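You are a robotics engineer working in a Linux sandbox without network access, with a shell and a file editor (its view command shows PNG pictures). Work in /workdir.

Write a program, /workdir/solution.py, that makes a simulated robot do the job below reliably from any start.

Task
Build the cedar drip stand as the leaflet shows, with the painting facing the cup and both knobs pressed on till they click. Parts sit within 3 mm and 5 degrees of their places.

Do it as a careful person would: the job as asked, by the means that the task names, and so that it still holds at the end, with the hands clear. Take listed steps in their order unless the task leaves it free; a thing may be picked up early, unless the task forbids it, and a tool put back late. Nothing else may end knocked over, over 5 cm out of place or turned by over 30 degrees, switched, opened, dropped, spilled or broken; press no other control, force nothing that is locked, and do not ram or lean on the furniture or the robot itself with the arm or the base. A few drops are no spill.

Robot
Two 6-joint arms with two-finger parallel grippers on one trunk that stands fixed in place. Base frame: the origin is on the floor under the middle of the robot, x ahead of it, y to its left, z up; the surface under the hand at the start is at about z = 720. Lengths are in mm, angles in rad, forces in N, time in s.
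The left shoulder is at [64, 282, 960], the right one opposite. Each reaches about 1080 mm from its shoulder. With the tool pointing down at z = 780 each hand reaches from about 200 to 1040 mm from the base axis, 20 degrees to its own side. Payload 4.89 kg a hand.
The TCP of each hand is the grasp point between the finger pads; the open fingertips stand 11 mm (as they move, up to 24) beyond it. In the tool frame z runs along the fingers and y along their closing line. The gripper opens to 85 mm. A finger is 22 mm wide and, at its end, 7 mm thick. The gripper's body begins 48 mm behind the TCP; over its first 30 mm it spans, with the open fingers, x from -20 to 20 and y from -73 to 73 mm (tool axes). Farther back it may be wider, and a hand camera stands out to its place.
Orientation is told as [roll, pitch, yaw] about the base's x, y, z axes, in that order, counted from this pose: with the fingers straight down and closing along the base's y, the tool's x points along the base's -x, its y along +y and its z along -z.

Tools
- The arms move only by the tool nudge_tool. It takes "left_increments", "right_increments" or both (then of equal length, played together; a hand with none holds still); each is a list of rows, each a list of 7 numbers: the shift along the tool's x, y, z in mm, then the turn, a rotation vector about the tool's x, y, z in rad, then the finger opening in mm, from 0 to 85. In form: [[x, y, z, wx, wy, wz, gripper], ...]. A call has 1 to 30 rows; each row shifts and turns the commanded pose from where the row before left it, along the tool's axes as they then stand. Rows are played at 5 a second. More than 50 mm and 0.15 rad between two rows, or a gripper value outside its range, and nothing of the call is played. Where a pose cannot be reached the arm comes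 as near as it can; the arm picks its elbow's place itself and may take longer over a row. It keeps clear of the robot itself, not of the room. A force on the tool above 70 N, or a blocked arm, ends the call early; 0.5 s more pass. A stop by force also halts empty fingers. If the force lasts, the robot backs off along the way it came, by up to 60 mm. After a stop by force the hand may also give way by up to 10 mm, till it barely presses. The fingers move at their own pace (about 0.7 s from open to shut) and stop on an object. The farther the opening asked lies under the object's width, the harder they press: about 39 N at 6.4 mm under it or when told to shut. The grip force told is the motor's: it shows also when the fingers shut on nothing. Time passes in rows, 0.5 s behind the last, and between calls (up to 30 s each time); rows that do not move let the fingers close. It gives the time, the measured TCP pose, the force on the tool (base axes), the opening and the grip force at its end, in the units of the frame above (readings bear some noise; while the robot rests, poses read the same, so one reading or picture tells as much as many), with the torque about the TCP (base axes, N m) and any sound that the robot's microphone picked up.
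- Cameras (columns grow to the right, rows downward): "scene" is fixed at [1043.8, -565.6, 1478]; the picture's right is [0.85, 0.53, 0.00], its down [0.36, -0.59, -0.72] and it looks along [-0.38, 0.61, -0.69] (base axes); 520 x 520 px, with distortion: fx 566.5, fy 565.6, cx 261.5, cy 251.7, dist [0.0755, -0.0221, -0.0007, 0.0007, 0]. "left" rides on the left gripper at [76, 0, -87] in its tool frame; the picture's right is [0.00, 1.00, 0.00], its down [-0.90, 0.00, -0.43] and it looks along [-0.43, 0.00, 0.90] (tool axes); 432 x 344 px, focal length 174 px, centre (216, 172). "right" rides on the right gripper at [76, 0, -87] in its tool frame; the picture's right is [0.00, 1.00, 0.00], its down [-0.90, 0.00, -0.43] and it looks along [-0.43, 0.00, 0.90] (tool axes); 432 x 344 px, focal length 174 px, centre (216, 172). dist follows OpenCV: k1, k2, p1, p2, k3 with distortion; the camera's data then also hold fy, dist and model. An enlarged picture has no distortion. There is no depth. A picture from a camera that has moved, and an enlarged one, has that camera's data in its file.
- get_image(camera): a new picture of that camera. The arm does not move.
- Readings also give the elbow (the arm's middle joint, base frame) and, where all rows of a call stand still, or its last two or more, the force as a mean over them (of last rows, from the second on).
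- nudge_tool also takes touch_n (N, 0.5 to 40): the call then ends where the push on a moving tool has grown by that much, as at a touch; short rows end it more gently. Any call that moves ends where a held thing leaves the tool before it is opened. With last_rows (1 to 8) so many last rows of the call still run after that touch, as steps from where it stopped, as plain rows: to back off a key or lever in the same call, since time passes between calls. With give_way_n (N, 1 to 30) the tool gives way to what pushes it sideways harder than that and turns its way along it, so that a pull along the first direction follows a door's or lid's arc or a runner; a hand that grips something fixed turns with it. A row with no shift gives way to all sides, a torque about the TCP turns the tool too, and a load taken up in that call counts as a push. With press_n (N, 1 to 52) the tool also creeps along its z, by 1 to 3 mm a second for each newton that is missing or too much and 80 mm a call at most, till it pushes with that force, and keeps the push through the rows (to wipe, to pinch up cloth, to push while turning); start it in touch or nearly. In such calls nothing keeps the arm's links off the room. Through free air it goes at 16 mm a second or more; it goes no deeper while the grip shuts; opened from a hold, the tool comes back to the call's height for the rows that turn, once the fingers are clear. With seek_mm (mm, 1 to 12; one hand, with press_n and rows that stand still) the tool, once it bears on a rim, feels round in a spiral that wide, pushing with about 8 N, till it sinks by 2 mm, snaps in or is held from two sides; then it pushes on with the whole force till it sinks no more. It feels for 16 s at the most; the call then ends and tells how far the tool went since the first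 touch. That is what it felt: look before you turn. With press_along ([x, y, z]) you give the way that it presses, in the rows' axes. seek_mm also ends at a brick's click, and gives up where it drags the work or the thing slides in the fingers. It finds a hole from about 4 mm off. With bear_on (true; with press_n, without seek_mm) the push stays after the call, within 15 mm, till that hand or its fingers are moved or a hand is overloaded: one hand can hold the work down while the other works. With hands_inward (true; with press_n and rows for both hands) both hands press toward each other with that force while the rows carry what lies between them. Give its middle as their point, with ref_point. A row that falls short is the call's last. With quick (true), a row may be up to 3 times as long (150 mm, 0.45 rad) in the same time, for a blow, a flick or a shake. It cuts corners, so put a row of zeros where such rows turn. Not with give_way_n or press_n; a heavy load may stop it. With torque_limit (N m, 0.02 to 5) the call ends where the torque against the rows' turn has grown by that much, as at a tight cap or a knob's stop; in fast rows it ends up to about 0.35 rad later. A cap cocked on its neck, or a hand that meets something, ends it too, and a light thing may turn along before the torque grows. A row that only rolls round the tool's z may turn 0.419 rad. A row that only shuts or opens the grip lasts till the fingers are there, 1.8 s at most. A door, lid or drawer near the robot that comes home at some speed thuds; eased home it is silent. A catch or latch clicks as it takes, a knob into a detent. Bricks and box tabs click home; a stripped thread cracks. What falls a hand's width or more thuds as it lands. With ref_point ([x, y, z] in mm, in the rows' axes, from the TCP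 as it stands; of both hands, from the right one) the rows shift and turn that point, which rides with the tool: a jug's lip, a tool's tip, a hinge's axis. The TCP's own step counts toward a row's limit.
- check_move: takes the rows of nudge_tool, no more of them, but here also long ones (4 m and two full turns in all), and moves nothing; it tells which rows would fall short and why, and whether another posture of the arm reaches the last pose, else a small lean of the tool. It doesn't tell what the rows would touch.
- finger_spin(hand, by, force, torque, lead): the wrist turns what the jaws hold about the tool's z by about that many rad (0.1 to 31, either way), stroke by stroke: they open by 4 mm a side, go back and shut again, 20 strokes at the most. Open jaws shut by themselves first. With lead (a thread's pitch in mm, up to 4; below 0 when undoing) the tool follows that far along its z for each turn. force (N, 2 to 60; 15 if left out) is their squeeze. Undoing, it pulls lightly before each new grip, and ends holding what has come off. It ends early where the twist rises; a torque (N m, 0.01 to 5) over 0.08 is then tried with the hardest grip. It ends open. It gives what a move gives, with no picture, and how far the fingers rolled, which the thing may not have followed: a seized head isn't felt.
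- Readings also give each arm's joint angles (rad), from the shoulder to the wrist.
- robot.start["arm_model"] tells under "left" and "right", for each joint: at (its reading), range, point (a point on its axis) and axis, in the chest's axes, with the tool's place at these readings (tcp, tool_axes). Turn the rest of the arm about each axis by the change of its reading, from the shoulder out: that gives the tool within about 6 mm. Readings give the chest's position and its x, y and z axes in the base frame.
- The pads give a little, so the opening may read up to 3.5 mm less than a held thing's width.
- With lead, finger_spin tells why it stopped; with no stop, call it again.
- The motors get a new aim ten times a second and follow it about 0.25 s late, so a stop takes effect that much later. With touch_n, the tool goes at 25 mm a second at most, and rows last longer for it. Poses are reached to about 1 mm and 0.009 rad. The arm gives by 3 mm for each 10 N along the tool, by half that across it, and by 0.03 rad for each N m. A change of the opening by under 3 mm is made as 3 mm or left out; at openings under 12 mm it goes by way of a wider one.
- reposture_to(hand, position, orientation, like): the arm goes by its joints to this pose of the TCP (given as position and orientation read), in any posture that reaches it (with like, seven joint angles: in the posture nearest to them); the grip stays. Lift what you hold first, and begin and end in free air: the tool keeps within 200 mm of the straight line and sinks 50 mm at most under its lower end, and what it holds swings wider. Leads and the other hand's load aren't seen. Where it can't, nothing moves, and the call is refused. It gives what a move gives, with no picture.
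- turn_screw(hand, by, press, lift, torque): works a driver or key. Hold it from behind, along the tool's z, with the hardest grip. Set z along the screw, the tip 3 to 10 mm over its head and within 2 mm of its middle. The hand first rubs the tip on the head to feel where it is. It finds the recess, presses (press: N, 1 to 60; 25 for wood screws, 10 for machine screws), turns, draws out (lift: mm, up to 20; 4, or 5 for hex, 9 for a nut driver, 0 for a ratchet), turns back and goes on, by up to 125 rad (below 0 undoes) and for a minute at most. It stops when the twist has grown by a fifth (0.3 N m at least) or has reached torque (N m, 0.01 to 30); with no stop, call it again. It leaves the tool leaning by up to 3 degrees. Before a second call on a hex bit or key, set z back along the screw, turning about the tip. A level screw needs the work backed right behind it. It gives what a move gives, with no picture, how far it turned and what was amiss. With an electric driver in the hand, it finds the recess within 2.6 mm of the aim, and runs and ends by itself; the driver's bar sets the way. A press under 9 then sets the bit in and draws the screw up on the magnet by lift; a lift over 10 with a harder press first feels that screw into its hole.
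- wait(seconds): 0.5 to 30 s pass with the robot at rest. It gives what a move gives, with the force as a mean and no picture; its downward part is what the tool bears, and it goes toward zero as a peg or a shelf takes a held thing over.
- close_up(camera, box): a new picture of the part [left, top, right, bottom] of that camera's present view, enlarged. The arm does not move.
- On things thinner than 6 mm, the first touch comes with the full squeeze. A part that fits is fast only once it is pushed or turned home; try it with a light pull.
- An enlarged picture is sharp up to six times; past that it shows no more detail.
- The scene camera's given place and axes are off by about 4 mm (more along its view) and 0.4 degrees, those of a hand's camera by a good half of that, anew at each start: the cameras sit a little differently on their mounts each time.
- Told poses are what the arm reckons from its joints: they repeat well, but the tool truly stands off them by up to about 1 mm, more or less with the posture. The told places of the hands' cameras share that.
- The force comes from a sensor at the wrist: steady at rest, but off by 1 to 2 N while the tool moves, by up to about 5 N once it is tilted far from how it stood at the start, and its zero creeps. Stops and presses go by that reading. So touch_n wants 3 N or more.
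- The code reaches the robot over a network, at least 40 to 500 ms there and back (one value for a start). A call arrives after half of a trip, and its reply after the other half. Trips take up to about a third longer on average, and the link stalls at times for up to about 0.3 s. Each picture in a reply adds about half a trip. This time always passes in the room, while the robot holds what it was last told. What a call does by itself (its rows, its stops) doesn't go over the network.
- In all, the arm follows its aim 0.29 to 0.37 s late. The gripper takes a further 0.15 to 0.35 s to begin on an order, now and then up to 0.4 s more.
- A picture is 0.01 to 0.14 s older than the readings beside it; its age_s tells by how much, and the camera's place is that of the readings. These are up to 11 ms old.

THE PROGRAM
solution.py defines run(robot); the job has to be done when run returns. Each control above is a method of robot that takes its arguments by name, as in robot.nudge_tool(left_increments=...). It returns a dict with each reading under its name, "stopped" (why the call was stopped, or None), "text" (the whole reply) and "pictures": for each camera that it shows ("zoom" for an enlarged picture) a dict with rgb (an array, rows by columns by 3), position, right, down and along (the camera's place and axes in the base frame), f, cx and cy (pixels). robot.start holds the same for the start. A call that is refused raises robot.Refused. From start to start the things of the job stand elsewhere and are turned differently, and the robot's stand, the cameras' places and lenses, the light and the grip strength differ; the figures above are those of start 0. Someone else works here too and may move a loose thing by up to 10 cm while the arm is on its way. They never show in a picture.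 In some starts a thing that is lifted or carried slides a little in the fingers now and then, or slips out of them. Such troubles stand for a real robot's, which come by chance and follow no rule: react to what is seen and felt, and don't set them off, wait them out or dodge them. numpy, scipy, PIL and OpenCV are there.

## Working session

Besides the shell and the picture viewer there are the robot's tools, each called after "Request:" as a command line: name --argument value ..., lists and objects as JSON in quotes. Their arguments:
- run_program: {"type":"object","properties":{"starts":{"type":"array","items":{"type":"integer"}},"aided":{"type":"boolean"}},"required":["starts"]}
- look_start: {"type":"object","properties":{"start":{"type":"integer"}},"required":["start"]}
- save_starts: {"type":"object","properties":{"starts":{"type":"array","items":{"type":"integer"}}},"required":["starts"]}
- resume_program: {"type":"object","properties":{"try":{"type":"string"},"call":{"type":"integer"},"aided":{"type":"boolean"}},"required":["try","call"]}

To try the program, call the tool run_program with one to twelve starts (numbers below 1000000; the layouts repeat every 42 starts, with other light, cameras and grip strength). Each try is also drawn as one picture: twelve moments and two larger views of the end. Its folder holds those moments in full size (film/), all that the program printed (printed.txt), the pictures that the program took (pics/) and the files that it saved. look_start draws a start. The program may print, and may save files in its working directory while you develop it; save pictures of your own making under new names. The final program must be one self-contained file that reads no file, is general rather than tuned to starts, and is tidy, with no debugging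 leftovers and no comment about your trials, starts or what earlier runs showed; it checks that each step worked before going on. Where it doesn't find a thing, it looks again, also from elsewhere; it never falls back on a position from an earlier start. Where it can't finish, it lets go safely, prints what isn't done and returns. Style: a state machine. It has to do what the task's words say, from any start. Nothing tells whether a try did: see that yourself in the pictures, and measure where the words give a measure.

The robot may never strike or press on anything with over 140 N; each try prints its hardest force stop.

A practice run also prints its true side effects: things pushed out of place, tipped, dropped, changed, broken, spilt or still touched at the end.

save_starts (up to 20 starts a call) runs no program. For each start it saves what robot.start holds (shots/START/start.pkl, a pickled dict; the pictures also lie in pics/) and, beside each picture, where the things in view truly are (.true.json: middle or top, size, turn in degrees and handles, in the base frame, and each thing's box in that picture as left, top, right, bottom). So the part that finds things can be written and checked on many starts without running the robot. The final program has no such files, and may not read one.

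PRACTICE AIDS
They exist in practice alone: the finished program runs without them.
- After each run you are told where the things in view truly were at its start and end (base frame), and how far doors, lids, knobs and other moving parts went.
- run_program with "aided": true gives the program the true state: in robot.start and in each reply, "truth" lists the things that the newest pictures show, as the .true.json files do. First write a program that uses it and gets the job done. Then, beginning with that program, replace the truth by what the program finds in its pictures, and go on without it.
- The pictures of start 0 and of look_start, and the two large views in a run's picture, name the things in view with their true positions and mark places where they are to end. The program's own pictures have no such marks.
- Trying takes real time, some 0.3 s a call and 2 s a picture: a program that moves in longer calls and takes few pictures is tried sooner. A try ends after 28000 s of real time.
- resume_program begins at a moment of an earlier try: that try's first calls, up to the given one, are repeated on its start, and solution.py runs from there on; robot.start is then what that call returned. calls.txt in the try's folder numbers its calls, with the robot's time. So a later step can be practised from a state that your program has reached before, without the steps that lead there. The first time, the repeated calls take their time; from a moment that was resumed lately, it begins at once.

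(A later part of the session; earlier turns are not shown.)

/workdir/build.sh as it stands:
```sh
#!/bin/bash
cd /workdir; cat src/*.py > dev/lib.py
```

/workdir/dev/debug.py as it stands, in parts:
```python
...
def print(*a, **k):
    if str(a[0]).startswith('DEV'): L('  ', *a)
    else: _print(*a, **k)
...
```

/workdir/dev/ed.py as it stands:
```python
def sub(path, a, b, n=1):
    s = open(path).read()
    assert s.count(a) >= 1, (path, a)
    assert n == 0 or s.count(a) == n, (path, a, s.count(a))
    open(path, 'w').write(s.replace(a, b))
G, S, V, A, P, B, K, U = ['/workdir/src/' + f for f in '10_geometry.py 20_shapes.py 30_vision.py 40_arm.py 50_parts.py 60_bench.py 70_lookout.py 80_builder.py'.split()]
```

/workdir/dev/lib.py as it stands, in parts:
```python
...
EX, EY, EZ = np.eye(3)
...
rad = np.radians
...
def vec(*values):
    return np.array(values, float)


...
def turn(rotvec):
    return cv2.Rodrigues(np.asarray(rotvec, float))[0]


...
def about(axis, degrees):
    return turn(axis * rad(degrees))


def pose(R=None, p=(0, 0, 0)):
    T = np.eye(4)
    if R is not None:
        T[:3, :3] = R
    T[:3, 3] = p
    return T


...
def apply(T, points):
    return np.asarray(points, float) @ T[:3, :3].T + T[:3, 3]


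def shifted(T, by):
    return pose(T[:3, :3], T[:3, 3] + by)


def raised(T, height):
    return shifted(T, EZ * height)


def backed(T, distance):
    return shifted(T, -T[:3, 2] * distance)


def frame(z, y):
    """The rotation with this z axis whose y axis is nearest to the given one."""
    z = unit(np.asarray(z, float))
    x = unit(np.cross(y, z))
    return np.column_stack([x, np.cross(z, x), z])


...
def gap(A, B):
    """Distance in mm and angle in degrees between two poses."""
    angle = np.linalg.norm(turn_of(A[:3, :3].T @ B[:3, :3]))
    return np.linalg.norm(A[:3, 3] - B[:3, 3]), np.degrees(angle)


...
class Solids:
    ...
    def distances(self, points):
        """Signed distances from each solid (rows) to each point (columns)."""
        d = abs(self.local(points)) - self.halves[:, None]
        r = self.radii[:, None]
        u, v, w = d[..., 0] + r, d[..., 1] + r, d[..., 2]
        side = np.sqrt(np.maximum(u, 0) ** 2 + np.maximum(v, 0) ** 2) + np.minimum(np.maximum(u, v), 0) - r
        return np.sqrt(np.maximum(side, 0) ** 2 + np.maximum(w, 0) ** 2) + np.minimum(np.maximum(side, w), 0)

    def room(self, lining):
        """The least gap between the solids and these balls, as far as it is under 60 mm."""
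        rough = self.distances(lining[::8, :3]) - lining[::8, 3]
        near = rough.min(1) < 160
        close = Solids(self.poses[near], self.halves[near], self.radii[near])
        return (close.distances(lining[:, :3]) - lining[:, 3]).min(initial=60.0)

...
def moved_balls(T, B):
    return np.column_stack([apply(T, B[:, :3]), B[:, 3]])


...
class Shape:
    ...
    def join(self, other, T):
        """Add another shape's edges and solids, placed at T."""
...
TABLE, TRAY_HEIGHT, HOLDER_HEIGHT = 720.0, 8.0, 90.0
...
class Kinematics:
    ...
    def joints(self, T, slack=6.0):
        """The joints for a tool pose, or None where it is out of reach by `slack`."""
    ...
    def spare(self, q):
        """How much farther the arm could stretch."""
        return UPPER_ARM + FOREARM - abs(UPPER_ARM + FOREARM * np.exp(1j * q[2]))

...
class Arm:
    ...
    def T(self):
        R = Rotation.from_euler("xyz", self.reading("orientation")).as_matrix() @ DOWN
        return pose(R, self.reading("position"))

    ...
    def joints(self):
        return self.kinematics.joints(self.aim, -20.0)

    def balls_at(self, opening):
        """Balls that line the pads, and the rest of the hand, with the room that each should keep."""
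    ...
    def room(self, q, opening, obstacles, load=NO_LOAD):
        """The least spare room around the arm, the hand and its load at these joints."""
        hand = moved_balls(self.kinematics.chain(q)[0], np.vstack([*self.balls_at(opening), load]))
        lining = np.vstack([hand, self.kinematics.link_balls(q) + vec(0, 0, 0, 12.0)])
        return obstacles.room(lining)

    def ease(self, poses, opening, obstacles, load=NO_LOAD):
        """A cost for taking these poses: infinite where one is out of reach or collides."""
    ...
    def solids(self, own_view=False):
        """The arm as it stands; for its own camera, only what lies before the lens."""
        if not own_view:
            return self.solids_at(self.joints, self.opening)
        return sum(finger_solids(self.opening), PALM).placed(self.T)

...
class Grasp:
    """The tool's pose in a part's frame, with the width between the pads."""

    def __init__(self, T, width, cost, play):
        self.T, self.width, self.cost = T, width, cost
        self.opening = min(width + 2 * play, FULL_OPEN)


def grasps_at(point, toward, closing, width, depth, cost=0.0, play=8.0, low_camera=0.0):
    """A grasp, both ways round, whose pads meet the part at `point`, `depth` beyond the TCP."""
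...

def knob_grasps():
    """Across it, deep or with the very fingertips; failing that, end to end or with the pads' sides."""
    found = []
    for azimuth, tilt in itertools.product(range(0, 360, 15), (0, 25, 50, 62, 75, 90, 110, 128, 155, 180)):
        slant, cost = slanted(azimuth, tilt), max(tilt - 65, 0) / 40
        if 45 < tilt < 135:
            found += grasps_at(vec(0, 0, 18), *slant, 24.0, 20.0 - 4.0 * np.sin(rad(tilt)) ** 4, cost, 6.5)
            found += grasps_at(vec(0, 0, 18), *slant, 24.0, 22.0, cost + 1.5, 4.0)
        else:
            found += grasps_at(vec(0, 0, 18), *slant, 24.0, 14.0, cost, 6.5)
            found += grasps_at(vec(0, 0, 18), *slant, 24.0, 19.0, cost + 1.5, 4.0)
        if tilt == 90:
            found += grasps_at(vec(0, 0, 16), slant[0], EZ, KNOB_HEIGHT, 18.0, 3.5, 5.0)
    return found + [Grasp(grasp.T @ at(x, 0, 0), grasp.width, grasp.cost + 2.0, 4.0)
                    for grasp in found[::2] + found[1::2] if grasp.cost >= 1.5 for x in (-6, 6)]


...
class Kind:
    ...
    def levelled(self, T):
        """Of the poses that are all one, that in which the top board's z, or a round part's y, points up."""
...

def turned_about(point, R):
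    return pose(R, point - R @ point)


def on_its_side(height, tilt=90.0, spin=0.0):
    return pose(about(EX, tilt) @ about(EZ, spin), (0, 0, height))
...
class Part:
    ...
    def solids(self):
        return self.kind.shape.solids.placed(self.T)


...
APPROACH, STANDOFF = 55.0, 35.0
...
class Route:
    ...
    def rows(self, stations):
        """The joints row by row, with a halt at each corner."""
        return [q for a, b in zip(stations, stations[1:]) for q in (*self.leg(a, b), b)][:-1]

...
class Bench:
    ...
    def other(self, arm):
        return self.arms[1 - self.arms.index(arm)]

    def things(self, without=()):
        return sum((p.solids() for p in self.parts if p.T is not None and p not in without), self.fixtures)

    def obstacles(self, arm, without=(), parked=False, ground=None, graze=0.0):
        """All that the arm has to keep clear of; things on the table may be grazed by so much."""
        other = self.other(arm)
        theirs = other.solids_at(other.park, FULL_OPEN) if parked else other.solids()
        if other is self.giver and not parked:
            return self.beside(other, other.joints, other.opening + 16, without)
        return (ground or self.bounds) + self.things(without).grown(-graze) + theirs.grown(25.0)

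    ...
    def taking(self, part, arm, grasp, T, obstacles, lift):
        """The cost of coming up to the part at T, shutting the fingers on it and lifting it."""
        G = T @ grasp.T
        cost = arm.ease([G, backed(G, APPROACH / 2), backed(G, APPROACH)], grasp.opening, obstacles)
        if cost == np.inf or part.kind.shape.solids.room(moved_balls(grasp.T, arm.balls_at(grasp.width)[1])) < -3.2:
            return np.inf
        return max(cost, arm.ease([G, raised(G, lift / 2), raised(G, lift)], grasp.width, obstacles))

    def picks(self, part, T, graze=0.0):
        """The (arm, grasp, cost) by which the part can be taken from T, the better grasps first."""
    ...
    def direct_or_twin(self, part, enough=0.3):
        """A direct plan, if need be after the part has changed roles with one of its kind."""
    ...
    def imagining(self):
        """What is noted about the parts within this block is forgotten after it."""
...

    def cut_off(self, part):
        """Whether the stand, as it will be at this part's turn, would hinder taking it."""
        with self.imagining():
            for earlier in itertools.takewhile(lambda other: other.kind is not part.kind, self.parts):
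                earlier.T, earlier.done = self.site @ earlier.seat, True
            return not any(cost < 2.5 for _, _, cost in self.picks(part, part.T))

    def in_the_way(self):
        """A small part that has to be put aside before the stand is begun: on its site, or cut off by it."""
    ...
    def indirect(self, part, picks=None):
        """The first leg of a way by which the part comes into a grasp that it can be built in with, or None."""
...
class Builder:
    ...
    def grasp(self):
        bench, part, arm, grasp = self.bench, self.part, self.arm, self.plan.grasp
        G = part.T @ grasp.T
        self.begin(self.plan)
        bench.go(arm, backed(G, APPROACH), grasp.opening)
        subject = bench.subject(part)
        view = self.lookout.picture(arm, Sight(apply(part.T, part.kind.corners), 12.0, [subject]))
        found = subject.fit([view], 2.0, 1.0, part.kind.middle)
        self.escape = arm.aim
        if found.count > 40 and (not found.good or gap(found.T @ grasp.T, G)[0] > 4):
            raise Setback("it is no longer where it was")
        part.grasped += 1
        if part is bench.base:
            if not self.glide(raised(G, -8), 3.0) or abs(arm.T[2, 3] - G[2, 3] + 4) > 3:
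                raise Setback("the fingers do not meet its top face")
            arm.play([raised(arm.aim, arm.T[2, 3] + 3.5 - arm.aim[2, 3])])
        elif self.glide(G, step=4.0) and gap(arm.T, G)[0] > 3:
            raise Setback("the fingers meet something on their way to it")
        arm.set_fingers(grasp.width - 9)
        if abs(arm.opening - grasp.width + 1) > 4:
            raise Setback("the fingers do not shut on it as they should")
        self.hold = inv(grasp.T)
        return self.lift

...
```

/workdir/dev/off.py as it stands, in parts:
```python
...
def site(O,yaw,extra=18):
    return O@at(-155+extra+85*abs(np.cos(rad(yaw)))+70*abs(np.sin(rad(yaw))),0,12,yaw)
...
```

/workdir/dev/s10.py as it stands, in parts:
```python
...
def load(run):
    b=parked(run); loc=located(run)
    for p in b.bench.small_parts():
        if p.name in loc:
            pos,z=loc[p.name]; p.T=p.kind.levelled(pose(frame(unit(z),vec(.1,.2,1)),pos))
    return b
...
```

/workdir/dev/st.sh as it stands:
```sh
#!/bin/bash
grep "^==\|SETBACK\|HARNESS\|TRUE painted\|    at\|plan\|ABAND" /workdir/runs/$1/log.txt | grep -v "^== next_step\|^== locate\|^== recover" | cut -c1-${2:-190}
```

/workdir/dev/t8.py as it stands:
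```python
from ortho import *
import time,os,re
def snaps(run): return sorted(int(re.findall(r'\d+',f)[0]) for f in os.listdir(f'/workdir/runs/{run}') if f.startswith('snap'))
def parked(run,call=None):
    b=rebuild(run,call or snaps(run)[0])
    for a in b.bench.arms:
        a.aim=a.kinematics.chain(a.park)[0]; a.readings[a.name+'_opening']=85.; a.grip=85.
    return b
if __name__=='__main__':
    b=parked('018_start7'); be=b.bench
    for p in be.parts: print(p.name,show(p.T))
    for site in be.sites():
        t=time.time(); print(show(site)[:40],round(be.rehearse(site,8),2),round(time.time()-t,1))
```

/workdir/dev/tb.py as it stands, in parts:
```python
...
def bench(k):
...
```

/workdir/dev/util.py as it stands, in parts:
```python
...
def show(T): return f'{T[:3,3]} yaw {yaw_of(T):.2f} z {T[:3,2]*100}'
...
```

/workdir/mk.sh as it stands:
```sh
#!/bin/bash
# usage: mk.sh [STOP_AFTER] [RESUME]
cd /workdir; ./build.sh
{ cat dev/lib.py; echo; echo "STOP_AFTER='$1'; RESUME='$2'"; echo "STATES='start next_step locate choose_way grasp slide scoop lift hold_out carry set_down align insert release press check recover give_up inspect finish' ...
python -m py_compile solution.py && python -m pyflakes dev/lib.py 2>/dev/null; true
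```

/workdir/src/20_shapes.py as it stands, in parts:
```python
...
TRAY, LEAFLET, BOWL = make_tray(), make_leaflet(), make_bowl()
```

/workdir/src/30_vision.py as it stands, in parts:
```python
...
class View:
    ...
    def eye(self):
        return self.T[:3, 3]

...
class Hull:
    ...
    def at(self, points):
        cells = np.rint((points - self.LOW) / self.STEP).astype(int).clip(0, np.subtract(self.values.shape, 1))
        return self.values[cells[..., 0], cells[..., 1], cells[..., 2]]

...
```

```bash
cd /workdir/dev && cat > s11.py <<'EOF'
from s10 import *
b=load('034_start25'); be=b.bench
for p in be.parts: print(p.name,show(p.T))
print('site',show(be.site),'middle',show(be.middle))
k=be.parts[6]
t=time.time(); picks=list(be.picks(k,k.T)); print(len(picks),time.time()-t)
for a,g,c in picks[:40]:
    G=k.T@g.T; print(a.name,round(c,2),G[:3,2].round(2),g.T[:3,2].round(2))
print(be.cut_off(k)); print(be.indirect(k))
EOF
python s11.py
```

```text
base [813.62  94.56 740.57] yaw -11.86 z [ -0.58  -0.49 100.  ]
first post [ 929.73 -241.07  758.05] yaw 89.87 z [-100.      0.22   -0.09]
second post [ 929.59 -178.06  757.92] yaw -89.85 z [-100.     -0.27   -0.48]
panel [774.88 -87.5  729.63] yaw -179.88 z [ 0.44 -1.78 99.98]
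cup [601.5 382.3 720.5] yaw 0.00 z [  0.   0. 100.]
top board [906.19 329.33 740.26] yaw 90.00 z [  0.3   -0.42 100.  ]
first knob [997.4  -1.9 730.5] yaw 174.23 z [10.04 99.37  5.02]
second knob [820.   -56.   716.83] yaw 0.00 z [  0.   0. 100.]
sock [745.87 264.51 820.07] yaw -179.92 z [ 3.64  1.8  99.92]
site [791.36  84.64 740.  ] yaw -170.95 z [  0.   0. 100.] middle [835.29  84.55 720.  ] yaw -0.12 z [  0.   0. 100.]
0 0.37156081199645996
True
None
```

```bash
cd /workdir/dev && cat > s11.py <<'EOF'
from s10 import *
b=load('034_start25'); be=b.bench
k=be.parts[6]
for arm in be.arms:
    ob=be.obstacles(arm,[k],True); rows=[]
    for g in k.kind.grasps:
        G=k.T@g.T
        qs=[arm.kinematics.joints(T,10.) for T in (G,backed(G,55),raised(G,35))]
        if any(q is None for q in qs): continue
        r=arm.room(qs[0],g.opening,ob); rb=arm.room(qs[0],g.opening,be.bounds)
        own=k.kind.shape.solids.room(moved_balls(g.T, arm.balls_at(g.width)[1]))
        rows.append((r,rb,own,g.cost,g.width,G[:3,2].round(2),G[:3,1].round(2),arm.kinematics.spare(qs[0])))
    rows.sort(key=lambda r:-r[0]); print(arm.name,len(rows))
    for r in rows[:8]: print(np.round(r[:5],1),r[5],r[6],round(r[7]))
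for g in (3,6,10): print(g,len(list(be.picks(k,k.T,g))))
EOF
python s11.py; grep -n "knob" /workdir/runs/034_start25/printed.txt | head -3; sed -n '/^def make_knob/,/^$/p' /workdir/src/20_shapes.py; grep -n "KNOB\|BALL" /workdir/src/20_shapes.py
```

```text
left 134
[-11.3  -2.9  19.7   3.5  24. ] [ 0.32 -0.64 -0.69] [ 0.86 -0.11  0.5 ] 24
[-11.3  -2.9  19.7   3.5  24. ] [ 0.32 -0.64 -0.69] [-0.86  0.11 -0.5 ] 24
[-13.2  -6.8  20.7   3.5  24. ] [ 0.4  -0.47 -0.79] [ 0.86 -0.11  0.5 ] 29
[-13.2  -6.8  20.7   3.5  24. ] [ 0.4  -0.47 -0.79] [-0.86  0.11 -0.5 ] 29
[-14.8  -6.   19.5   1.5  24. ] [ 0.32 -0.64 -0.69] [ 0.86 -0.11  0.5 ] 22
[-14.8  -6.   19.5   1.5  24. ] [ 0.32 -0.64 -0.69] [-0.86  0.11 -0.5 ] 22
[-15.4  -9.2  16.5   0.   24. ] [ 0.32 -0.64 -0.69] [ 0.86 -0.11  0.5 ] 20
[-15.4  -9.2  16.5   0.   24. ] [ 0.32 -0.64 -0.69] [-0.86  0.11 -0.5 ] 20
right 108
[-8.5 -3.  17.4  5.1 24. ] [ 0.46  0.61 -0.65] [ 0.86 -0.11  0.5 ] 31
[-8.5 -3.  17.4  5.1 24. ] [ 0.46  0.61 -0.65] [-0.86  0.11 -0.5 ] 31
[-10.4  -5.3  14.3   3.6  24. ] [ 0.46  0.61 -0.65] [ 0.86 -0.11  0.5 ] 28
[-10.4  -5.3  14.3   3.6  24. ] [ 0.46  0.61 -0.65] [-0.86  0.11 -0.5 ] 28
[-12.4  -6.5  17.6   3.1  24. ] [ 0.46  0.61 -0.65] [ 0.86 -0.11  0.5 ] 30
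[-12.4  -6.5  17.6   3.1  24. ] [ 0.46  0.61 -0.65] [-0.86  0.11 -0.5 ] 30
[-14.4  -9.7  14.6   1.6  24. ] [ 0.46  0.61 -0.65] [ 0.86 -0.11  0.5 ] 28
[-14.4  -9.7  14.6   1.6  24. ] [ 0.46  0.61 -0.65] [-0.86  0.11 -0.5 ] 28
3 0
6 0
10 0
1:setback with the first knob: no grasp is found for it
2:setback with the first knob: no grasp is found for it
3:setback with the first knob: no grasp is found for it
def make_knob():
    """Origin in the mouth of the bore, z toward the ball."""
    s = Shape("dim", 1.0, 0.58)
    angles = rad(np.arange(-25, 90, 5.0))
    s.lathe([(10.9, 0), (10.9, 14)])
    s.lathe(np.column_stack([BALL_RADIUS * np.cos(angles), KNOB_HEIGHT + BALL_RADIUS * (np.sin(angles) - 1)]))
    s.circle(10.9, 0, (1, 0), (0, 1))
    s.circle(10.9, 0, (0, -1), (-1, 0))
    s.circle(4.9, 0, (0, -1), (1, 0))
    s.circle(10.9, 14, (1, 0), (0, -1), step=1.5)
    s.solid(Solids.cylinder(12, (0, KNOB_HEIGHT)), screen=False)
    s.screens += Solids.cylinder(11, (0, 25))
    return s

120:KNOB_HEIGHT, BALL_RADIUS = 32.0, 11.7
200:    s.lathe(np.column_stack([BALL_RADIUS * np.cos(angles), KNOB_HEIGHT + BALL_RADIUS * (np.sin(angles) - 1)]))
205:    s.solid(Solids.cylinder(12, (0, KNOB_HEIGHT)), screen=False)
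249:TOP, KNOB, SOCK = make_top(), make_knob(), make_sock()
```

View /workdir/runs/034_start25/film.png

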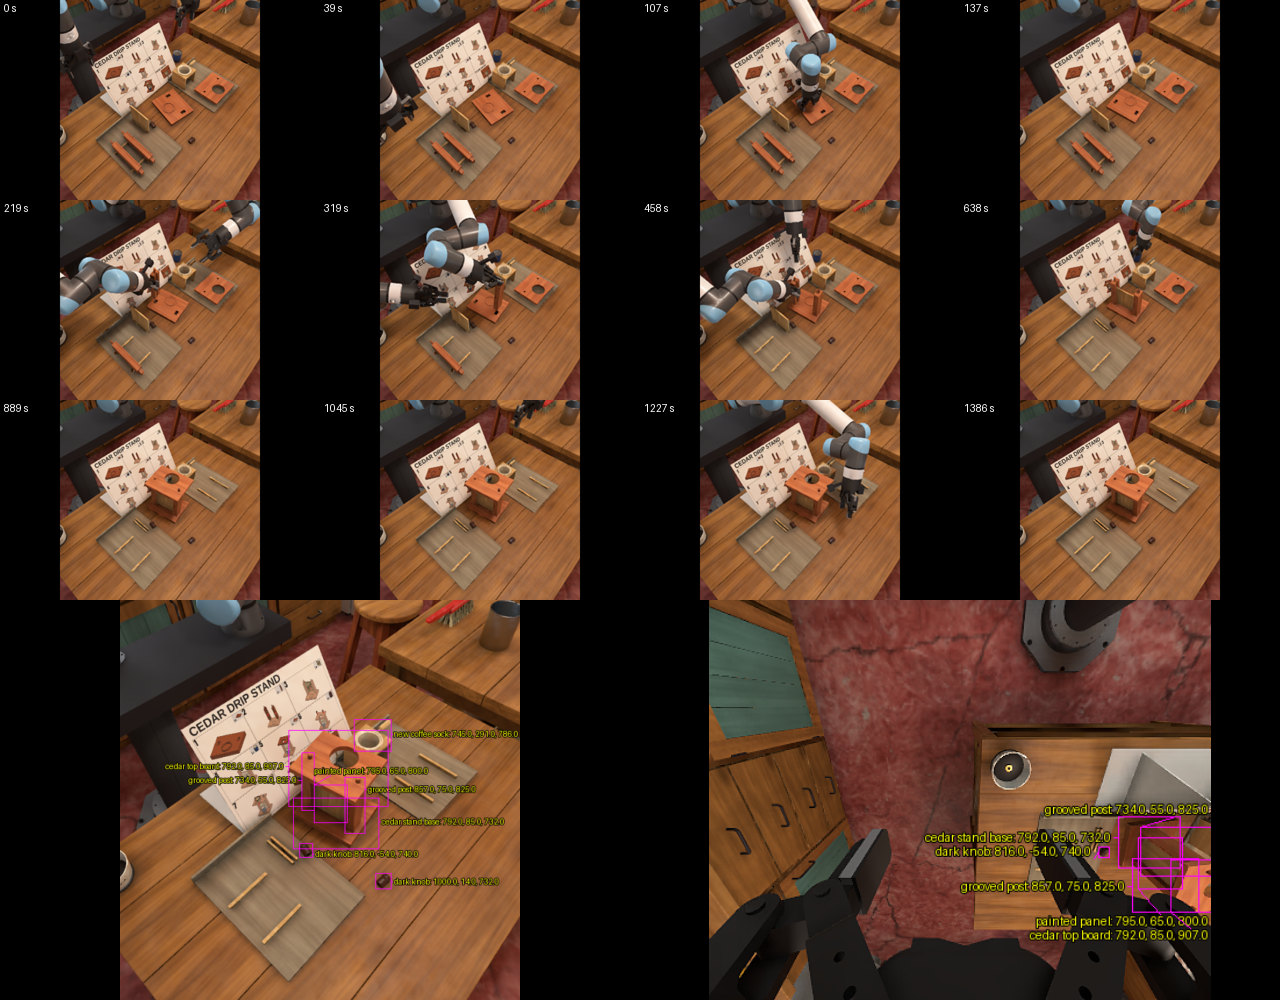

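```bash
cd /workdir/dev && cat > s11.py <<'EOF'
from s10 import *
b=load('034_start25'); be=b.bench
k=be.parts[6]
ob=be.things([k])+be.bounds
d=ob.distances(apply(k.T,k.kind.middle[None]))[:,0]
for i in np.argsort(d)[:5]: print(round(d[i]),ob.poses[i,:3,3].round(),ob.halves[i].round(),ob.radii[i])
for arm in be.arms:
    rows=[]
    for g in k.kind.grasps:
        G=k.T@g.T
        qs=[arm.kinematics.joints(T,10.) for T in (G,backed(G,55),raised(G,35))]
        if any(q is None for q in qs): continue
        r=arm.room(qs[0],g.opening,ob); rb=arm.room(qs[0],g.opening,be.bounds)
        rows.append((r,rb,g.cost,g.width,G[:3,2].round(2),G[:3,1].round(2),arm.kinematics.spare(qs[0])))
    rows.sort(key=lambda r:-r[1]); print(arm.name,len(rows))
    for r in rows[:12:2]: print(np.round(r[:4],1),r[4],r[5],round(r[6]))
EOF
python s11.py
```

```text
11 [825.   0. 670.] [ 675. 1200.   50.] 0.0
56 [ 835. -160.  724.] [155. 120.   4.] 0.0
113 [814.  95. 731.] [85. 70. 10.] 0.0
168 [809.  71. 742.] [31. 31.  2.] 31.0
180 [820. -56. 733.] [12. 12. 16.] 12.0
left 134
[-59.1   3.1   5.5  32. ] [ 0.71 -0.04 -0.71] [0.1  0.99 0.05] 35
[-57.9  -1.9   4.1  24. ] [ 0.5  -0.01 -0.86] [ 0.86 -0.11  0.5 ] 14
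[-38.1  -2.1   3.8  24. ] [ 0.46 -0.26 -0.85] [ 0.86 -0.11  0.5 ] 26
[-61.   -2.2   2.1  24. ] [ 0.5  -0.01 -0.86] [ 0.86 -0.11  0.5 ] 12
[-17.9  -2.5   3.5  24. ] [ 0.4  -0.47 -0.79] [ 0.86 -0.11  0.5 ] 30
[-61.7  -2.8   5.5  32. ] [ 0.5  -0.01 -0.86] [0.1  0.99 0.05] 14
right 108
[-49.2   3.1   5.5  32. ] [ 0.71 -0.04 -0.71] [0.1  0.99 0.05] 15
[-48.9  -1.    3.5  32. ] [ 0.71 -0.04 -0.71] [0.1  0.99 0.05] 18
[-37.3  -2.4   4.6  24. ] [ 0.51  0.33 -0.8 ] [ 0.86 -0.11  0.5 ] 25
[-8.5 -3.   5.1 24. ] [ 0.46  0.61 -0.65] [ 0.86 -0.11  0.5 ] 31
[-38.6  -4.5   2.6  24. ] [ 0.51  0.33 -0.8 ] [ 0.86 -0.11  0.5 ] 27
[-10.4  -5.3   3.6  24. ] [ 0.46  0.61 -0.65] [ 0.86 -0.11  0.5 ] 28
```

```bash
cd /workdir/dev && cat > s11.py <<'EOF'
from s10 import *
b=load('034_start25'); be=b.bench
print([a.kinematics.foot for a in be.arms])
print(LEAFLET.solids.poses.round(2),LEAFLET.solids.halves)
k=be.parts[6]
for run in ['034_start20','034_start21','034_start24','021_start3','021_start7','032_start44']:
    bb=parked(run); print(run,bb.bench.arms[0].kinematics.foot,bb.bench.middle[:3,3].round())
EOF
python s11.py; sed -n '/^def make_leaflet/,/^    return/p' ../src/20_shapes.py; grep -n LEAFLET ../src/*.py; ls ../shots | tr '\n' ' '
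```

```text
[array([ 60. , 420.1, 960.3]), array([  60. , -419.9,  960.3])]
[[[   0.87    0.     -0.5   -75.57]
  [   0.      1.      0.      0.  ]
  [   0.5     0.      0.87  131.89]
  [   0.      0.      0.      1.  ]]

 [[   1.      0.      0.   -132.5 ]
  [   0.      1.      0.      0.  ]
  [   0.      0.      1.     65.  ]
  [   0.      0.      0.      1.  ]]] [[  4.5 210.  152. ]
 [ 62.5 210.   65. ]]
034_start20 [ 60.  420.  959.9] [784. -65. 720.]
034_start21 [ 59.9 419.9 959.8] [757. -76. 720.]
034_start24 [ 60.1 420.  960. ] [783. -11. 720.]
021_start3 [ 60.  420.1 960.1] [779.  21. 720.]
021_start7 [ 60.  420.1 960.2] [835. -66. 720.]
032_start44 [ 60.1 419.9 959.8] [ 779. -118.  720.]
def make_leaflet():
    """Origin in the middle of the sheet's foot; it faces +x and leans back on its prop."""
    s = Shape("any", 8.0)
    s.face(apply(SHEET, [(0, -210, 0), (0, 210, 0), (0, 210, 302), (0, -210, 302)]), SHEET[:3, 0])
    s.solid(Solids.box((-4, 5), (-210, 210), (0, 304), SHEET))
    s.solid(Solids.box((-195, -70), (-210, 210), (0, 130)), screen=False)
    return s
../src/20_shapes.py:250:TRAY, LEAFLET, BOWL = make_tray(), make_leaflet(), make_bowl()
../src/60_bench.py:122:                         + LEAFLET.solids.placed(self.middle @ at(-155, 0, 0)))
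0 1 10 11 12 13 14 15 16 17 18 19 2 3 4 5 6 7 8 9 
```

```bash
cd /workdir/dev && cat > s11.py <<'EOF'
from s10 import *
b=load('034_start25'); be=b.bench
k=be.parts[6]; c=apply(k.T,(0,0,18)); ax=k.T[:3,2]
def scan(label):
  print(label)
  for arm in be.arms:
    ob=be.obstacles(arm,[k],True); rows=[]
    for az,tilt,bank,flip in itertools.product(range(-90,91,10),range(20,70,5),(-15,0,15),(1,-1)):
        R0=about(EZ,az); z=R0@about(EY,-tilt)@-EZ; y=turn(z*rad(bank))@R0@EY*flip
        R=frame(z,y); G=raised(pose(R,c-z*20),3)
        qs=[arm.kinematics.joints(T,10.) for T in (G,backed(G,55),raised(G,35))]
        if any(q is None for q in qs): continue
        r=min(arm.room(q,40.,ob) for q in qs)
        if r>0: rows.append((r,az,tilt,bank,flip,np.degrees(np.arcsin(abs(y@ax))),arm.kinematics.spare(qs[0])))
    rows.sort(key=lambda r:r[5]); print(arm.name,len(rows))
    for r in rows[:5]+rows[-2:]: print('   room,az,tilt,bank,flip,skew,spare',np.round(r,1))
scan('before')
for e in be.parts[:6]: e.T,e.done=be.site@e.seat,True
scan('after')
EOF
python s11.py
```

```text
before
left 0
right 6
   room,az,tilt,bank,flip,skew,spare [  0.4  60.   45.  -15.    1.   12.7  15.8]
   room,az,tilt,bank,flip,skew,spare [  0.4  60.   45.  -15.   -1.   12.7  15.8]
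   room,az,tilt,bank,flip,skew,spare [ 4.5 60.  45.   0.   1.  24.2 15.8]
   room,az,tilt,bank,flip,skew,spare [ 4.5 60.  45.   0.  -1.  24.2 15.8]
   room,az,tilt,bank,flip,skew,spare [ 0.4 60.  45.  15.   1.  34.9 15.8]
   room,az,tilt,bank,flip,skew,spare [ 0.4 60.  45.  15.   1.  34.9 15.8]
   room,az,tilt,bank,flip,skew,spare [ 0.4 60.  45.  15.  -1.  34.9 15.8]
after
left 0
right 68
   room,az,tilt,bank,flip,skew,spare [  0.4  60.   45.  -15.    1.   12.7  15.8]
   room,az,tilt,bank,flip,skew,spare [  0.4  60.   45.  -15.   -1.   12.7  15.8]
   room,az,tilt,bank,flip,skew,spare [  2.3  50.   35.  -15.    1.   21.1  10.7]
   room,az,tilt,bank,flip,skew,spare [  2.3  50.   35.  -15.   -1.   21.1  10.7]
   room,az,tilt,bank,flip,skew,spare [  1.3  50.   40.  -15.    1.   21.8  20.9]
   room,az,tilt,bank,flip,skew,spare [ 0.4 20.  45.  15.   1.  73.2 39.4]
   room,az,tilt,bank,flip,skew,spare [ 0.4 20.  45.  15.  -1.  73.2 39.4]
```

```bash
cd /workdir/dev && cat > /tmp/e1.py <<'EOF'
from ed import *
sub(P,'''    """The tool's pose in a part's frame, with the width between the pads."""

    def __init__(self, T, width, cost, play):
        self.T, self.width, self.cost = T, width, cost
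''','''    """The tool's pose in a part's frame, with the width between the pads.

    `start` is that pose before the fingers shut; it differs where they turn the part as they do so.
    """

    def __init__(self, T, width, cost, play, skew=np.eye(4)):
        self.T, self.start, self.width, self.cost = T, skew @ T, width, cost
''')
sub(P,'''def knob_grasps():
    """Across it, deep or with the very fingertips; failing that, end to end or with the pads' sides."""
''','''def knob_grasps():
    """Across it, deep or with the very fingertips; failing that, end to end, with the pads' sides or askew."""
''')
sub(P,'''    return found + [Grasp(grasp.T @ at(x, 0, 0), grasp.width, grasp.cost + 2.0, 4.0)
                    for grasp in found[::2] + found[1::2] if grasp.cost >= 1.5 for x in (-6, 6)]
''','''    found += [Grasp(grasp.T @ at(x, 0, 0), grasp.width, grasp.cost + 2.0, 4.0)
              for grasp in found if grasp.cost >= 1.5 for x in (-6, 6)]
    level = [grasp for grasp in found if abs(grasp.T[1, 1]) < 0.3 and grasp.T[1, 2] < -0.5]
    return found + [Grasp(raised_by_y, grasp.width, grasp.cost + 2.0 + abs(yaw) / 20, 8.0,
                          turned_about(vec(0, 0, 18), about(EY, yaw)))
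                    for grasp in level for raised_by_y in [grasp.T] for yaw in (-33, -22, -11, 11, 22, 33)]
''')
sub(P,'''def turned_about(point, R):
    return pose(R, point - R @ point)


''','')
sub(G,'''def frame(z, y):''','''def turned_about(point, R):
    return pose(R, point - R @ point)


def frame(z, y):''')
sub(B,'''        G = T @ grasp.T
        cost = arm.ease([G, backed(G, APPROACH / 2)''','''        G = T @ grasp.start
        cost = arm.ease([G, backed(G, APPROACH / 2)''')
sub(U,'''        G = part.T @ grasp.T
''','''        G = part.T @ grasp.start
''')
sub(U,'gap(found.T @ grasp.T, G)[0] > 4','gap(found.T @ grasp.start, G)[0] > 4')
sub(B,'''    def cut_off(self, part):
        """Whether the stand, as it will be at this part's turn, would hinder taking it."""
        with self.imagining():
            for earlier in itertools.takewhile(lambda other: other.kind is not part.kind, self.parts):
                earlier.T, earlier.done = self.site @ earlier.seat, True
            return not any(cost < 2.5 for _, _, cost in self.picks(part, part.T))
''','''    def cut_off(self, part):
        """Whether the stand, as it will be at this part's turn, would make it much harder to take."""
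        now = min((cost for _, _, cost in self.picks(part, part.T)), default=np.inf)
        with self.imagining():
            for earlier in itertools.takewhile(lambda other: other.kind is not part.kind, self.parts):
                earlier.T, earlier.done = self.site @ earlier.seat, True
            return not any(cost < now + 2.5 for _, _, cost in self.picks(part, part.T))
''')
EOF
PYTHONPATH=. python /tmp/e1.py && ../build.sh && cat > s12.py <<'EOF'
from s10 import *
run=sys.argv[1]
b=load(run); be=b.bench
k=be.parts[6]; be.parts[7].T=None; print(len(k.kind.grasps))
for e in be.parts[:6]: e.T,e.done=be.site@e.seat,True
for y in [int(v) for v in sys.argv[3:]]:
    x=64+np.sqrt(float(sys.argv[2])**2-(282-abs(y))**2); out=[]; t=time.time()
    for yaw in range(0,360,20):
        T=at(x,y,TABLE,yaw)@k.kind.rests[1]; T=shifted(T,(np.array([x,y,0])-apply(T,k.kind.middle))*(1,1,0)); k.T=k.kind.levelled(T)
        cs=[c for _,_,c in be.picks(k,k.T)]
        out.append(f'{min(cs):.1f}/{len(cs)}' if cs else '---')
    print(round(x),y,' '.join(out),f'{time.time()-t:.0f}s',flush=True)
EOF
python s12.py 034_start25 975 14 -60 -150 -280 100
```

```text
3540
1001 14 6.1/8 8.2/8 6.1/8 6.4/7 6.2/12 4.5/30 2.5/40 2.6/36 4.7/36 7.7/13 6.1/6 6.2/6 8.0/7 4.6/10 3.5/22 0.9/28 1.1/27 4.2/20 13s
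1013 -60 6.1/13 4.5/10 6.2/20 3.7/38 3.6/40 2.4/63 2.4/58 3.9/46 5.8/35 4.6/18 4.5/22 6.1/24 4.1/31 1.0/48 0.8/46 2.3/38 4.3/19 7.2/11 11s
1030 -150 4.5/48 4.4/50 4.4/67 2.7/92 2.4/109 2.2/127 2.2/126 2.4/111 3.6/88 4.4/63 4.4/47 4.2/52 2.4/75 0.8/92 0.7/115 0.7/112 0.8/100 2.5/72 15s
1039 -280 4.3/88 3.7/91 3.4/119 2.3/136 2.1/159 2.0/169 2.1/159 2.4/155 3.4/113 4.3/88 4.3/92 2.3/123 0.8/142 0.7/144 0.7/158 0.7/150 0.7/161 2.3/122 19s
1022 100 --- --- --- --- --- --- --- --- --- 7.5/2 4.2/2 4.4/4 4.3/4 7.4/2 --- --- --- --- 10s
```

```bash
cd /workdir/dev && cat > /tmp/e1.py <<'EOF'
from ed import *
sub(P,'''    return found + [Grasp(raised_by_y, grasp.width, grasp.cost + 2.0 + abs(yaw) / 20, 8.0,
                          turned_about(vec(0, 0, 18), about(EY, yaw)))
                    for grasp in level for raised_by_y in [grasp.T] for yaw in (-33, -22, -11, 11, 22, 33)]
''','''    for grasp, yaw in itertools.product(level, (-33, -22, -11, 11, 22, 33)):
        skew = turned_about(vec(0, 0, 18), about(EY, yaw))
        found.append(Grasp(grasp.T, grasp.width, grasp.cost + 2.0 + abs(yaw) / 20, 8.0, skew))
    return found
''')
EOF
PYTHONPATH=. python /tmp/e1.py && ../mk.sh && cat > s11.py <<'EOF'
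from s10 import *
b=load('034_start25'); be=b.bench
k=be.parts[6]; be.parts[7].T=None
t=time.time(); print('in the way',be.in_the_way(),time.time()-t)
for e in be.parts[:6]: e.T,e.done=be.site@e.seat,True
t=time.time(); p=be.direct_or_twin(k) or be.indirect(k); print(p.arm.name,p.cost,p.final,show(p.goal),(k.T@p.grasp.start)[:3,:3].round(2),time.time()-t)
EOF
python s11.py; python names.py
```

```text
in the way None 2.1407830715179443
right 12.394914277260048 False [ 556.02 -218.18  731.2 ] yaw 33.99 z [ 49.88 -86.39   6.98] [[-0.63 -0.46  0.63]
 [-0.29  0.89  0.36]
 [-0.73  0.04 -0.69]] 1.9065754413604736
undefined set()
unused []
self attrs undefined {'STEP', 'sort', 'append', 'ROW', 'LOW', 'HIGH'}
unused consts []
long []
```

Request:
run_program --starts '[67,26,27,28,29,30]'

```text
start 67: the program ran to its end; ended at 2077 s after 719 calls; force stops 0; side effects: none; picture: runs/035_start67/film.png
truly, at the start (base frame, mm): cedar stand base middle [813.0, 94.0, 732.0], turned -12.0 degrees; grooved post middle [845.0, -242.0, 756.0], turned 90.0 degrees; grooved post middle [845.0, -179.0, 756.0], turned 90.0 degrees; painted panel middle [775.0, -90.0, 788.0], turned 180.0 degrees; little blue cup middle [602.0, 383.0, 749.0], turned 139.0 degrees; cedar top board middle [905.0, 330.0, 747.0], turned 90.0 degrees; new coffee sock middle [745.0, 291.0, 786.0], turned 180.0 degrees; dark knob middle [814.0, -58.0, 740.0], turned -12.0 degrees; dark knob middle [1000.0, 14.0, 732.0], turned -9.0 degrees; drip stand leaflet middle [584.0, 85.0, 853.0], turned 90.0 degrees; sock board middle [835.0, 330.0, 769.0], turned 90.0 degrees; white collecting cup middle [535.0, -395.0, 745.0], turned 90.0 degrees; post board middle [835.0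, -160.0, 735.0], turned 90.0 degrees
truly, at the end (base frame, mm): cedar stand base middle [791.0, 85.0, 732.0], turned -171.0 degrees; grooved post middle [733.0, 56.0, 824.0], turned 9.0 degrees; grooved post middle [856.0, 75.0, 824.0], turned -171.0 degrees; painted panel middle [795.0, 65.0, 800.0], turned -171.0 degrees; little blue cup middle [789.0, 109.0, 769.0], turned -122.0 degrees; cedar top board middle [791.0, 85.0, 907.0], turned -171.0 degrees; new coffee sock middle [745.0, 291.0, 786.0], turned 180.0 degrees; dark knob middle [856.0, 75.0, 930.0], turned 104.0 degrees; dark knob middle [474.0, -134.0, 732.0], turned 63.0 degrees
truly, parts that move: mailer left inner wall turns from 90 (shut) to 0 (open) degrees: 0 at the start, 0 to 0 on the way, 0 at the end; corn mill crank turns from 0 (shut) to 360 (open) degrees: -0 at the start, -0 to -0 on the way, -0 at the end
setback with the first knob: the right arm was stopped on its way: stopped in row 30 (right hand): the held thing left the tool; the commanded pose is now the measured one
setback with the second knob: it is not found
setback with the second knob: it is not found
setback with the second knob: it is not found
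setback with the second knob: it is not found
setback with the second knob: it is not found
setback with the second knob: it is not found
setback with the second knob: it is not found
setback with the second knob: it is not found
setback with the second knob: it is not found
not done: second knob, sock

start 26: the program ran to its end; ended at 1118 s after 426 calls; force stops 0; side effects: none; picture: runs/035_start26/film.png
truly, at the start (base frame, mm): cedar stand base middle [822.0, -57.0, 732.0], turned 93.0 degrees; grooved post middle [795.0, -395.0, 756.0], turned 90.0 degrees; grooved post middle [795.0, -332.0, 756.0], turned 90.0 degrees; painted panel middle [725.0, -243.0, 788.0], turned -180.0 degrees; little blue cup middle [694.0, 289.0, 757.0], turned -9.0 degrees; cedar top board middle [854.0, 177.0, 747.0], turned 90.0 degrees; new coffee sock middle [694.0, 138.0, 786.0], turned -180.0 degrees; dark knob middle [833.0, -250.0, 740.0], turned -106.0 degrees; dark knob middle [672.0, -158.0, 732.0], turned -99.0 degrees; post board middle [785.0, -313.0, 735.0], turned 90.0 degrees; sock board middle [784.0, 177.0, 769.0], turned 90.0 degrees; drip stand leaflet middle [533.0, -68.0, 853.0], turned 90.0 degrees; white collecting cup middle [485.0, -545.0, 745.0], turned 90.0 degrees
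truly, at the end (base frame, mm): cedar stand base middle [746.0, -67.0, 732.0], turned -162.0 degrees; grooved post middle [811.0, -68.0, 825.0], turned -161.0 degrees; grooved post middle [694.0, -106.0, 825.0], turned 18.0 degrees; painted panel middle [753.0, -87.0, 800.0], turned -162.0 degrees; little blue cup middle [740.0, -45.0, 769.0], turned 100.0 degrees; cedar top board middle [746.0, -67.0, 907.0], turned -162.0 degrees; new coffee sock middle [730.0, -19.0, 882.0], turned -162.0 degrees; dark knob middle [811.0, -68.0, 930.0], turned -55.0 degrees; dark knob middle [694.0, -106.0, 930.0], turned 57.0 degrees
truly, parts that move: corn mill crank turns from 0 (shut) to 360 (open) degrees: -0 at the start, -0 to -0 on the way, -0 at the end
the drip stand is built

start 27: the program ran to its end; ended at 695 s after 209 calls; force stops 0; side effects: none; picture: runs/035_start27/film.png
truly, at the start (base frame, mm): cedar stand base middle [887.0, 49.0, 732.0], turned 92.0 degrees; grooved post middle [845.0, -292.0, 756.0], turned 90.0 degrees; grooved post middle [845.0, -229.0, 756.0], turned 90.0 degrees; painted panel middle [775.0, -140.0, 788.0], turned 180.0 degrees; little blue cup middle [616.0, 472.0, 749.0], turned 101.0 degrees; cedar top board middle [905.0, 280.0, 747.0], turned 90.0 degrees; new coffee sock middle [745.0, 241.0, 786.0], turned 180.0 degrees; dark knob middle [898.0, -190.0, 740.0], turned -170.0 degrees; dark knob middle [1004.0, -214.0, 735.0], turned -8.0 degrees; drip stand leaflet middle [584.0, 35.0, 853.0], turned 90.0 degrees; post board middle [835.0, -210.0, 735.0], turned 90.0 degrees; sock board middle [835.0, 280.0, 769.0], turned 90.0 degrees; white collecting cup middle [535.0, -445.0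, 745.0], turned 90.0 degrees
truly, at the end (base frame, mm): cedar stand base middle [887.0, 49.0, 732.0], turned 92.0 degrees; grooved post middle [845.0, -292.0, 756.0], turned 90.0 degrees; grooved post middle [845.0, -229.0, 756.0], turned 90.0 degrees; painted panel middle [775.0, -140.0, 788.0], turned 180.0 degrees; little blue cup middle [616.0, 472.0, 749.0], turned 101.0 degrees; cedar top board middle [905.0, 280.0, 747.0], turned 90.0 degrees; new coffee sock middle [745.0, 241.0, 786.0], turned 180.0 degrees; dark knob middle [898.0, -190.0, 740.0], turned -170.0 degrees; dark knob middle [1004.0, -214.0, 735.0], turned -8.0 degrees
truly, parts that move: mailer right back ear turns from 90 (shut) to 0 (open) degrees: 0 at the start, 0 to 0 on the way, 0 at the end; mailer back wall turns from 90 (shut) to 0 (open) degrees: -0 at the start, -0 to -0 on the way, -0 at the end
setback with the base: no grasp is found for it
setback with the base: no grasp is found for it
setback with the base: no grasp is found for it
setback with the base: no grasp is found for it
setback with the base: no grasp is found for it
setback with the base: no grasp is found for it
setback with the base: no grasp is found for it
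setback with the base: no grasp is found for it
setback with the base: no grasp is found for it
not done: base, first post, second post, panel, cup, top board, first knob, second knob, sock

start 28: the program ran to its end; ended at 991 s after 374 calls; force stops 0; side effects: none; picture: runs/035_start28/film.png
truly, at the start (base frame, mm): cedar stand base middle [617.0, -15.0, 732.0], turned -50.0 degrees; grooved post middle [645.0, -342.0, 756.0], turned 90.0 degrees; grooved post middle [645.0, -279.0, 756.0], turned 90.0 degrees; painted panel middle [575.0, -190.0, 788.0], turned 180.0 degrees; little blue cup middle [712.0, 393.0, 749.0], turned 3.0 degrees; cedar top board middle [705.0, 230.0, 747.0], turned 90.0 degrees; new coffee sock middle [545.0, 191.0, 786.0], turned 180.0 degrees; dark knob middle [704.0, -192.0, 740.0], turned -32.0 degrees; dark knob middle [859.0, -127.0, 732.0], turned -76.0 degrees; post board middle [635.0, -260.0, 735.0], turned 90.0 degrees; sock board middle [635.0, 230.0, 769.0], turned 90.0 degrees; drip stand leaflet middle [384.0, -15.0, 853.0], turned 90.0 degrees
truly, at the end (base frame, mm): cedar stand base middle [606.0, -14.0, 732.0], turned -137.0 degrees; grooved post middle [665.0, 15.0, 824.0], turned -137.0 degrees; grooved post middle [574.0, -71.0, 825.0], turned 44.0 degrees; painted panel middle [620.0, -27.0, 800.0], turned -137.0 degrees; little blue cup middle [589.0, 5.0, 769.0], turned 135.0 degrees; cedar top board middle [606.0, -13.0, 907.0], turned -137.0 degrees; new coffee sock middle [573.0, 24.0, 882.0], turned -136.0 degrees; dark knob middle [665.0, 15.0, 930.0], turned -114.0 degrees; dark knob middle [574.0, -71.0, 930.0], turned -25.0 degrees
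truly, parts that move: corn mill crank turns from 0 (shut) to 360 (open) degrees: -0 at the start, -0 to -0 on the way, -0 at the end; mailer right outer wall turns from 90 (shut) to 0 (open) degrees: 0 at the start, 0 to 0 on the way, 0 at the end
the drip stand is built

start 29: the program ran to its end; ended at 1196 s after 389 calls; force stops 0; side effects: none; picture: runs/035_start29/film.png
truly, at the start (base frame, mm): cedar stand base middle [707.0, -121.0, 732.0], turned -159.0 degrees; grooved post middle [696.0, -442.0, 756.0], turned 90.0 degrees; grooved post middle [696.0, -379.0, 756.0], turned 90.0 degrees; painted panel middle [625.0, -290.0, 788.0], turned 180.0 degrees; little blue cup middle [632.0, 216.0, 757.0], turned -58.0 degrees; cedar top board middle [755.0, 130.0, 747.0], turned 90.0 degrees; new coffee sock middle [595.0, 91.0, 786.0], turned -180.0 degrees; dark knob middle [751.0, -265.0, 740.0], turned -131.0 degrees; dark knob middle [726.0, -495.0, 733.0], turned -110.0 degrees; sock board middle [685.0, 130.0, 769.0], turned 90.0 degrees; drip stand leaflet middle [434.0, -115.0, 853.0], turned 90.0 degrees; post board middle [685.0, -360.0, 735.0], turned 90.0 degrees; white collecting cup middle [385.0, -595.0, 745.0], turned 90.0 degrees
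truly, at the end (base frame, mm): cedar stand base middle [645.0, -115.0, 732.0], turned -162.0 degrees; grooved post middle [592.0, -153.0, 825.0], turned 18.0 degrees; grooved post middle [711.0, -115.0, 825.0], turned -162.0 degrees; painted panel middle [651.0, -134.0, 800.0], turned -162.0 degrees; little blue cup middle [639.0, -93.0, 769.0], turned 51.0 degrees; cedar top board middle [645.0, -115.0, 907.0], turned -162.0 degrees; new coffee sock middle [628.0, -68.0, 881.0], turned -162.0 degrees; dark knob middle [711.0, -115.0, 930.0], turned -64.0 degrees; dark knob middle [592.0, -153.0, 930.0], turned 78.0 degrees
truly, parts that move: corn mill crank turns from 0 (shut) to 360 (open) degrees: -0 at the start, -0 to -0 on the way, -0 at the end
the drip stand is built

start 30: the program ran to its end; ended at 1083 s after 390 calls; force stops 0; side effects: none; picture: runs/035_start30/film.png
truly, at the start (base frame, mm): cedar stand base middle [710.0, -65.0, 732.0], turned 90.0 degrees; grooved post middle [682.0, -411.0, 756.0], turned 89.0 degrees; grooved post middle [682.0, -348.0, 756.0], turned 89.0 degrees; painted panel middle [613.0, -258.0, 788.0], turned 179.0 degrees; little blue cup middle [659.0, 307.0, 753.0], turned 104.0 degrees; cedar top board middle [747.0, 161.0, 747.0], turned 89.0 degrees; new coffee sock middle [587.0, 123.0, 786.0], turned 179.0 degrees; dark knob middle [741.0, -271.0, 740.0], turned 89.0 degrees; dark knob middle [757.0, -184.0, 732.0], turned -71.0 degrees; sock board middle [677.0, 161.0, 769.0], turned 89.0 degrees; post board middle [672.0, -329.0, 735.0], turned 89.0 degrees; drip stand leaflet middle [423.0, -81.0, 853.0], turned 89.0 degrees; white collecting cup middle [385.0, -545.0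, 745.0], turned 90.0 degrees
truly, at the end (base frame, mm): cedar stand base middle [645.0, -82.0, 732.0], turned -135.0 degrees; grooved post middle [703.0, -52.0, 824.0], turned -135.0 degrees; grooved post middle [614.0, -140.0, 824.0], turned 45.0 degrees; painted panel middle [659.0, -95.0, 800.0], turned -135.0 degrees; little blue cup middle [627.0, -65.0, 769.0], turned 114.0 degrees; cedar top board middle [644.0, -82.0, 907.0], turned -135.0 degrees; new coffee sock middle [610.0, -46.0, 882.0], turned -135.0 degrees; dark knob middle [703.0, -52.0, 930.0], turned -62.0 degrees; dark knob middle [614.0, -140.0, 930.0], turned -98.0 degrees
truly, parts that move: corn mill crank turns from 0 (shut) to 360 (open) degrees: -0 at the start, -0 to -0 on the way, -0 at the end; mailer right inner wall turns from 90 (shut) to 0 (open) degrees: 0 at the start, 0 to 0 on the way, 0 at the end; mailer right outer wall turns from 90 (shut) to 0 (open) degrees: 0 at the start, 0 to 0 on the way, 0 at the end
the drip stand is built
```

```bash
cd /workdir; dev/st.sh 035_start67 170 | sed -n '/first knob/,$p' | head -50
```

```text
== choose_way [first knob] call 302 cpu 248
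    plan right cost 10.05 final False mating False grasp [13. 13. 16.] z [-0.71 -0.71 -0.  ] x [ 0.71 -0.71  0.  ] goal [ 556.  -218.2  731.2] yaw 34.0 z [ 0.5  -0.86  0.
== grasp [first knob] call 302 cpu 251
== lift [first knob] call 309 cpu 251
== carry [first knob] call 311 cpu 251
!! SETBACK the right arm was stopped on its way: stopped in row 30 (right hand): the held thing left the tool; the commanded pose is now the measured one
    at [830.7 -57.4 738.9] yaw -103.5 z [-0.96  0.23  0.13]
== choose_way [first knob] call 350 cpu 280
    plan left cost 5.14 final True mating True grasp [ 0. 20. 29.] z [-0.   -0.97 -0.26] x [-0.   -0.26  0.97] goal [855.   75.7 914. ] yaw -5.9 z [0. 0. 1.]
== grasp [first knob] call 350 cpu 283
== lift [first knob] call 357 cpu 286
== carry [first knob] call 359 cpu 286
== align [first knob] call 360 cpu 287
== insert [first knob] call 367 cpu 290
== release [first knob] call 374 cpu 290
== press [first knob] call 376 cpu 290
== check [first knob] call 384 cpu 291
!! SETBACK it is not found
!! SETBACK it is not found
!! SETBACK it is not found
!! SETBACK it is not found
!! SETBACK it is not found
!! SETBACK it is not found
!! SETBACK it is not found
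!! SETBACK it is not found
!! SETBACK it is not found
== give_up [second knob] call 717 cpu 520
```

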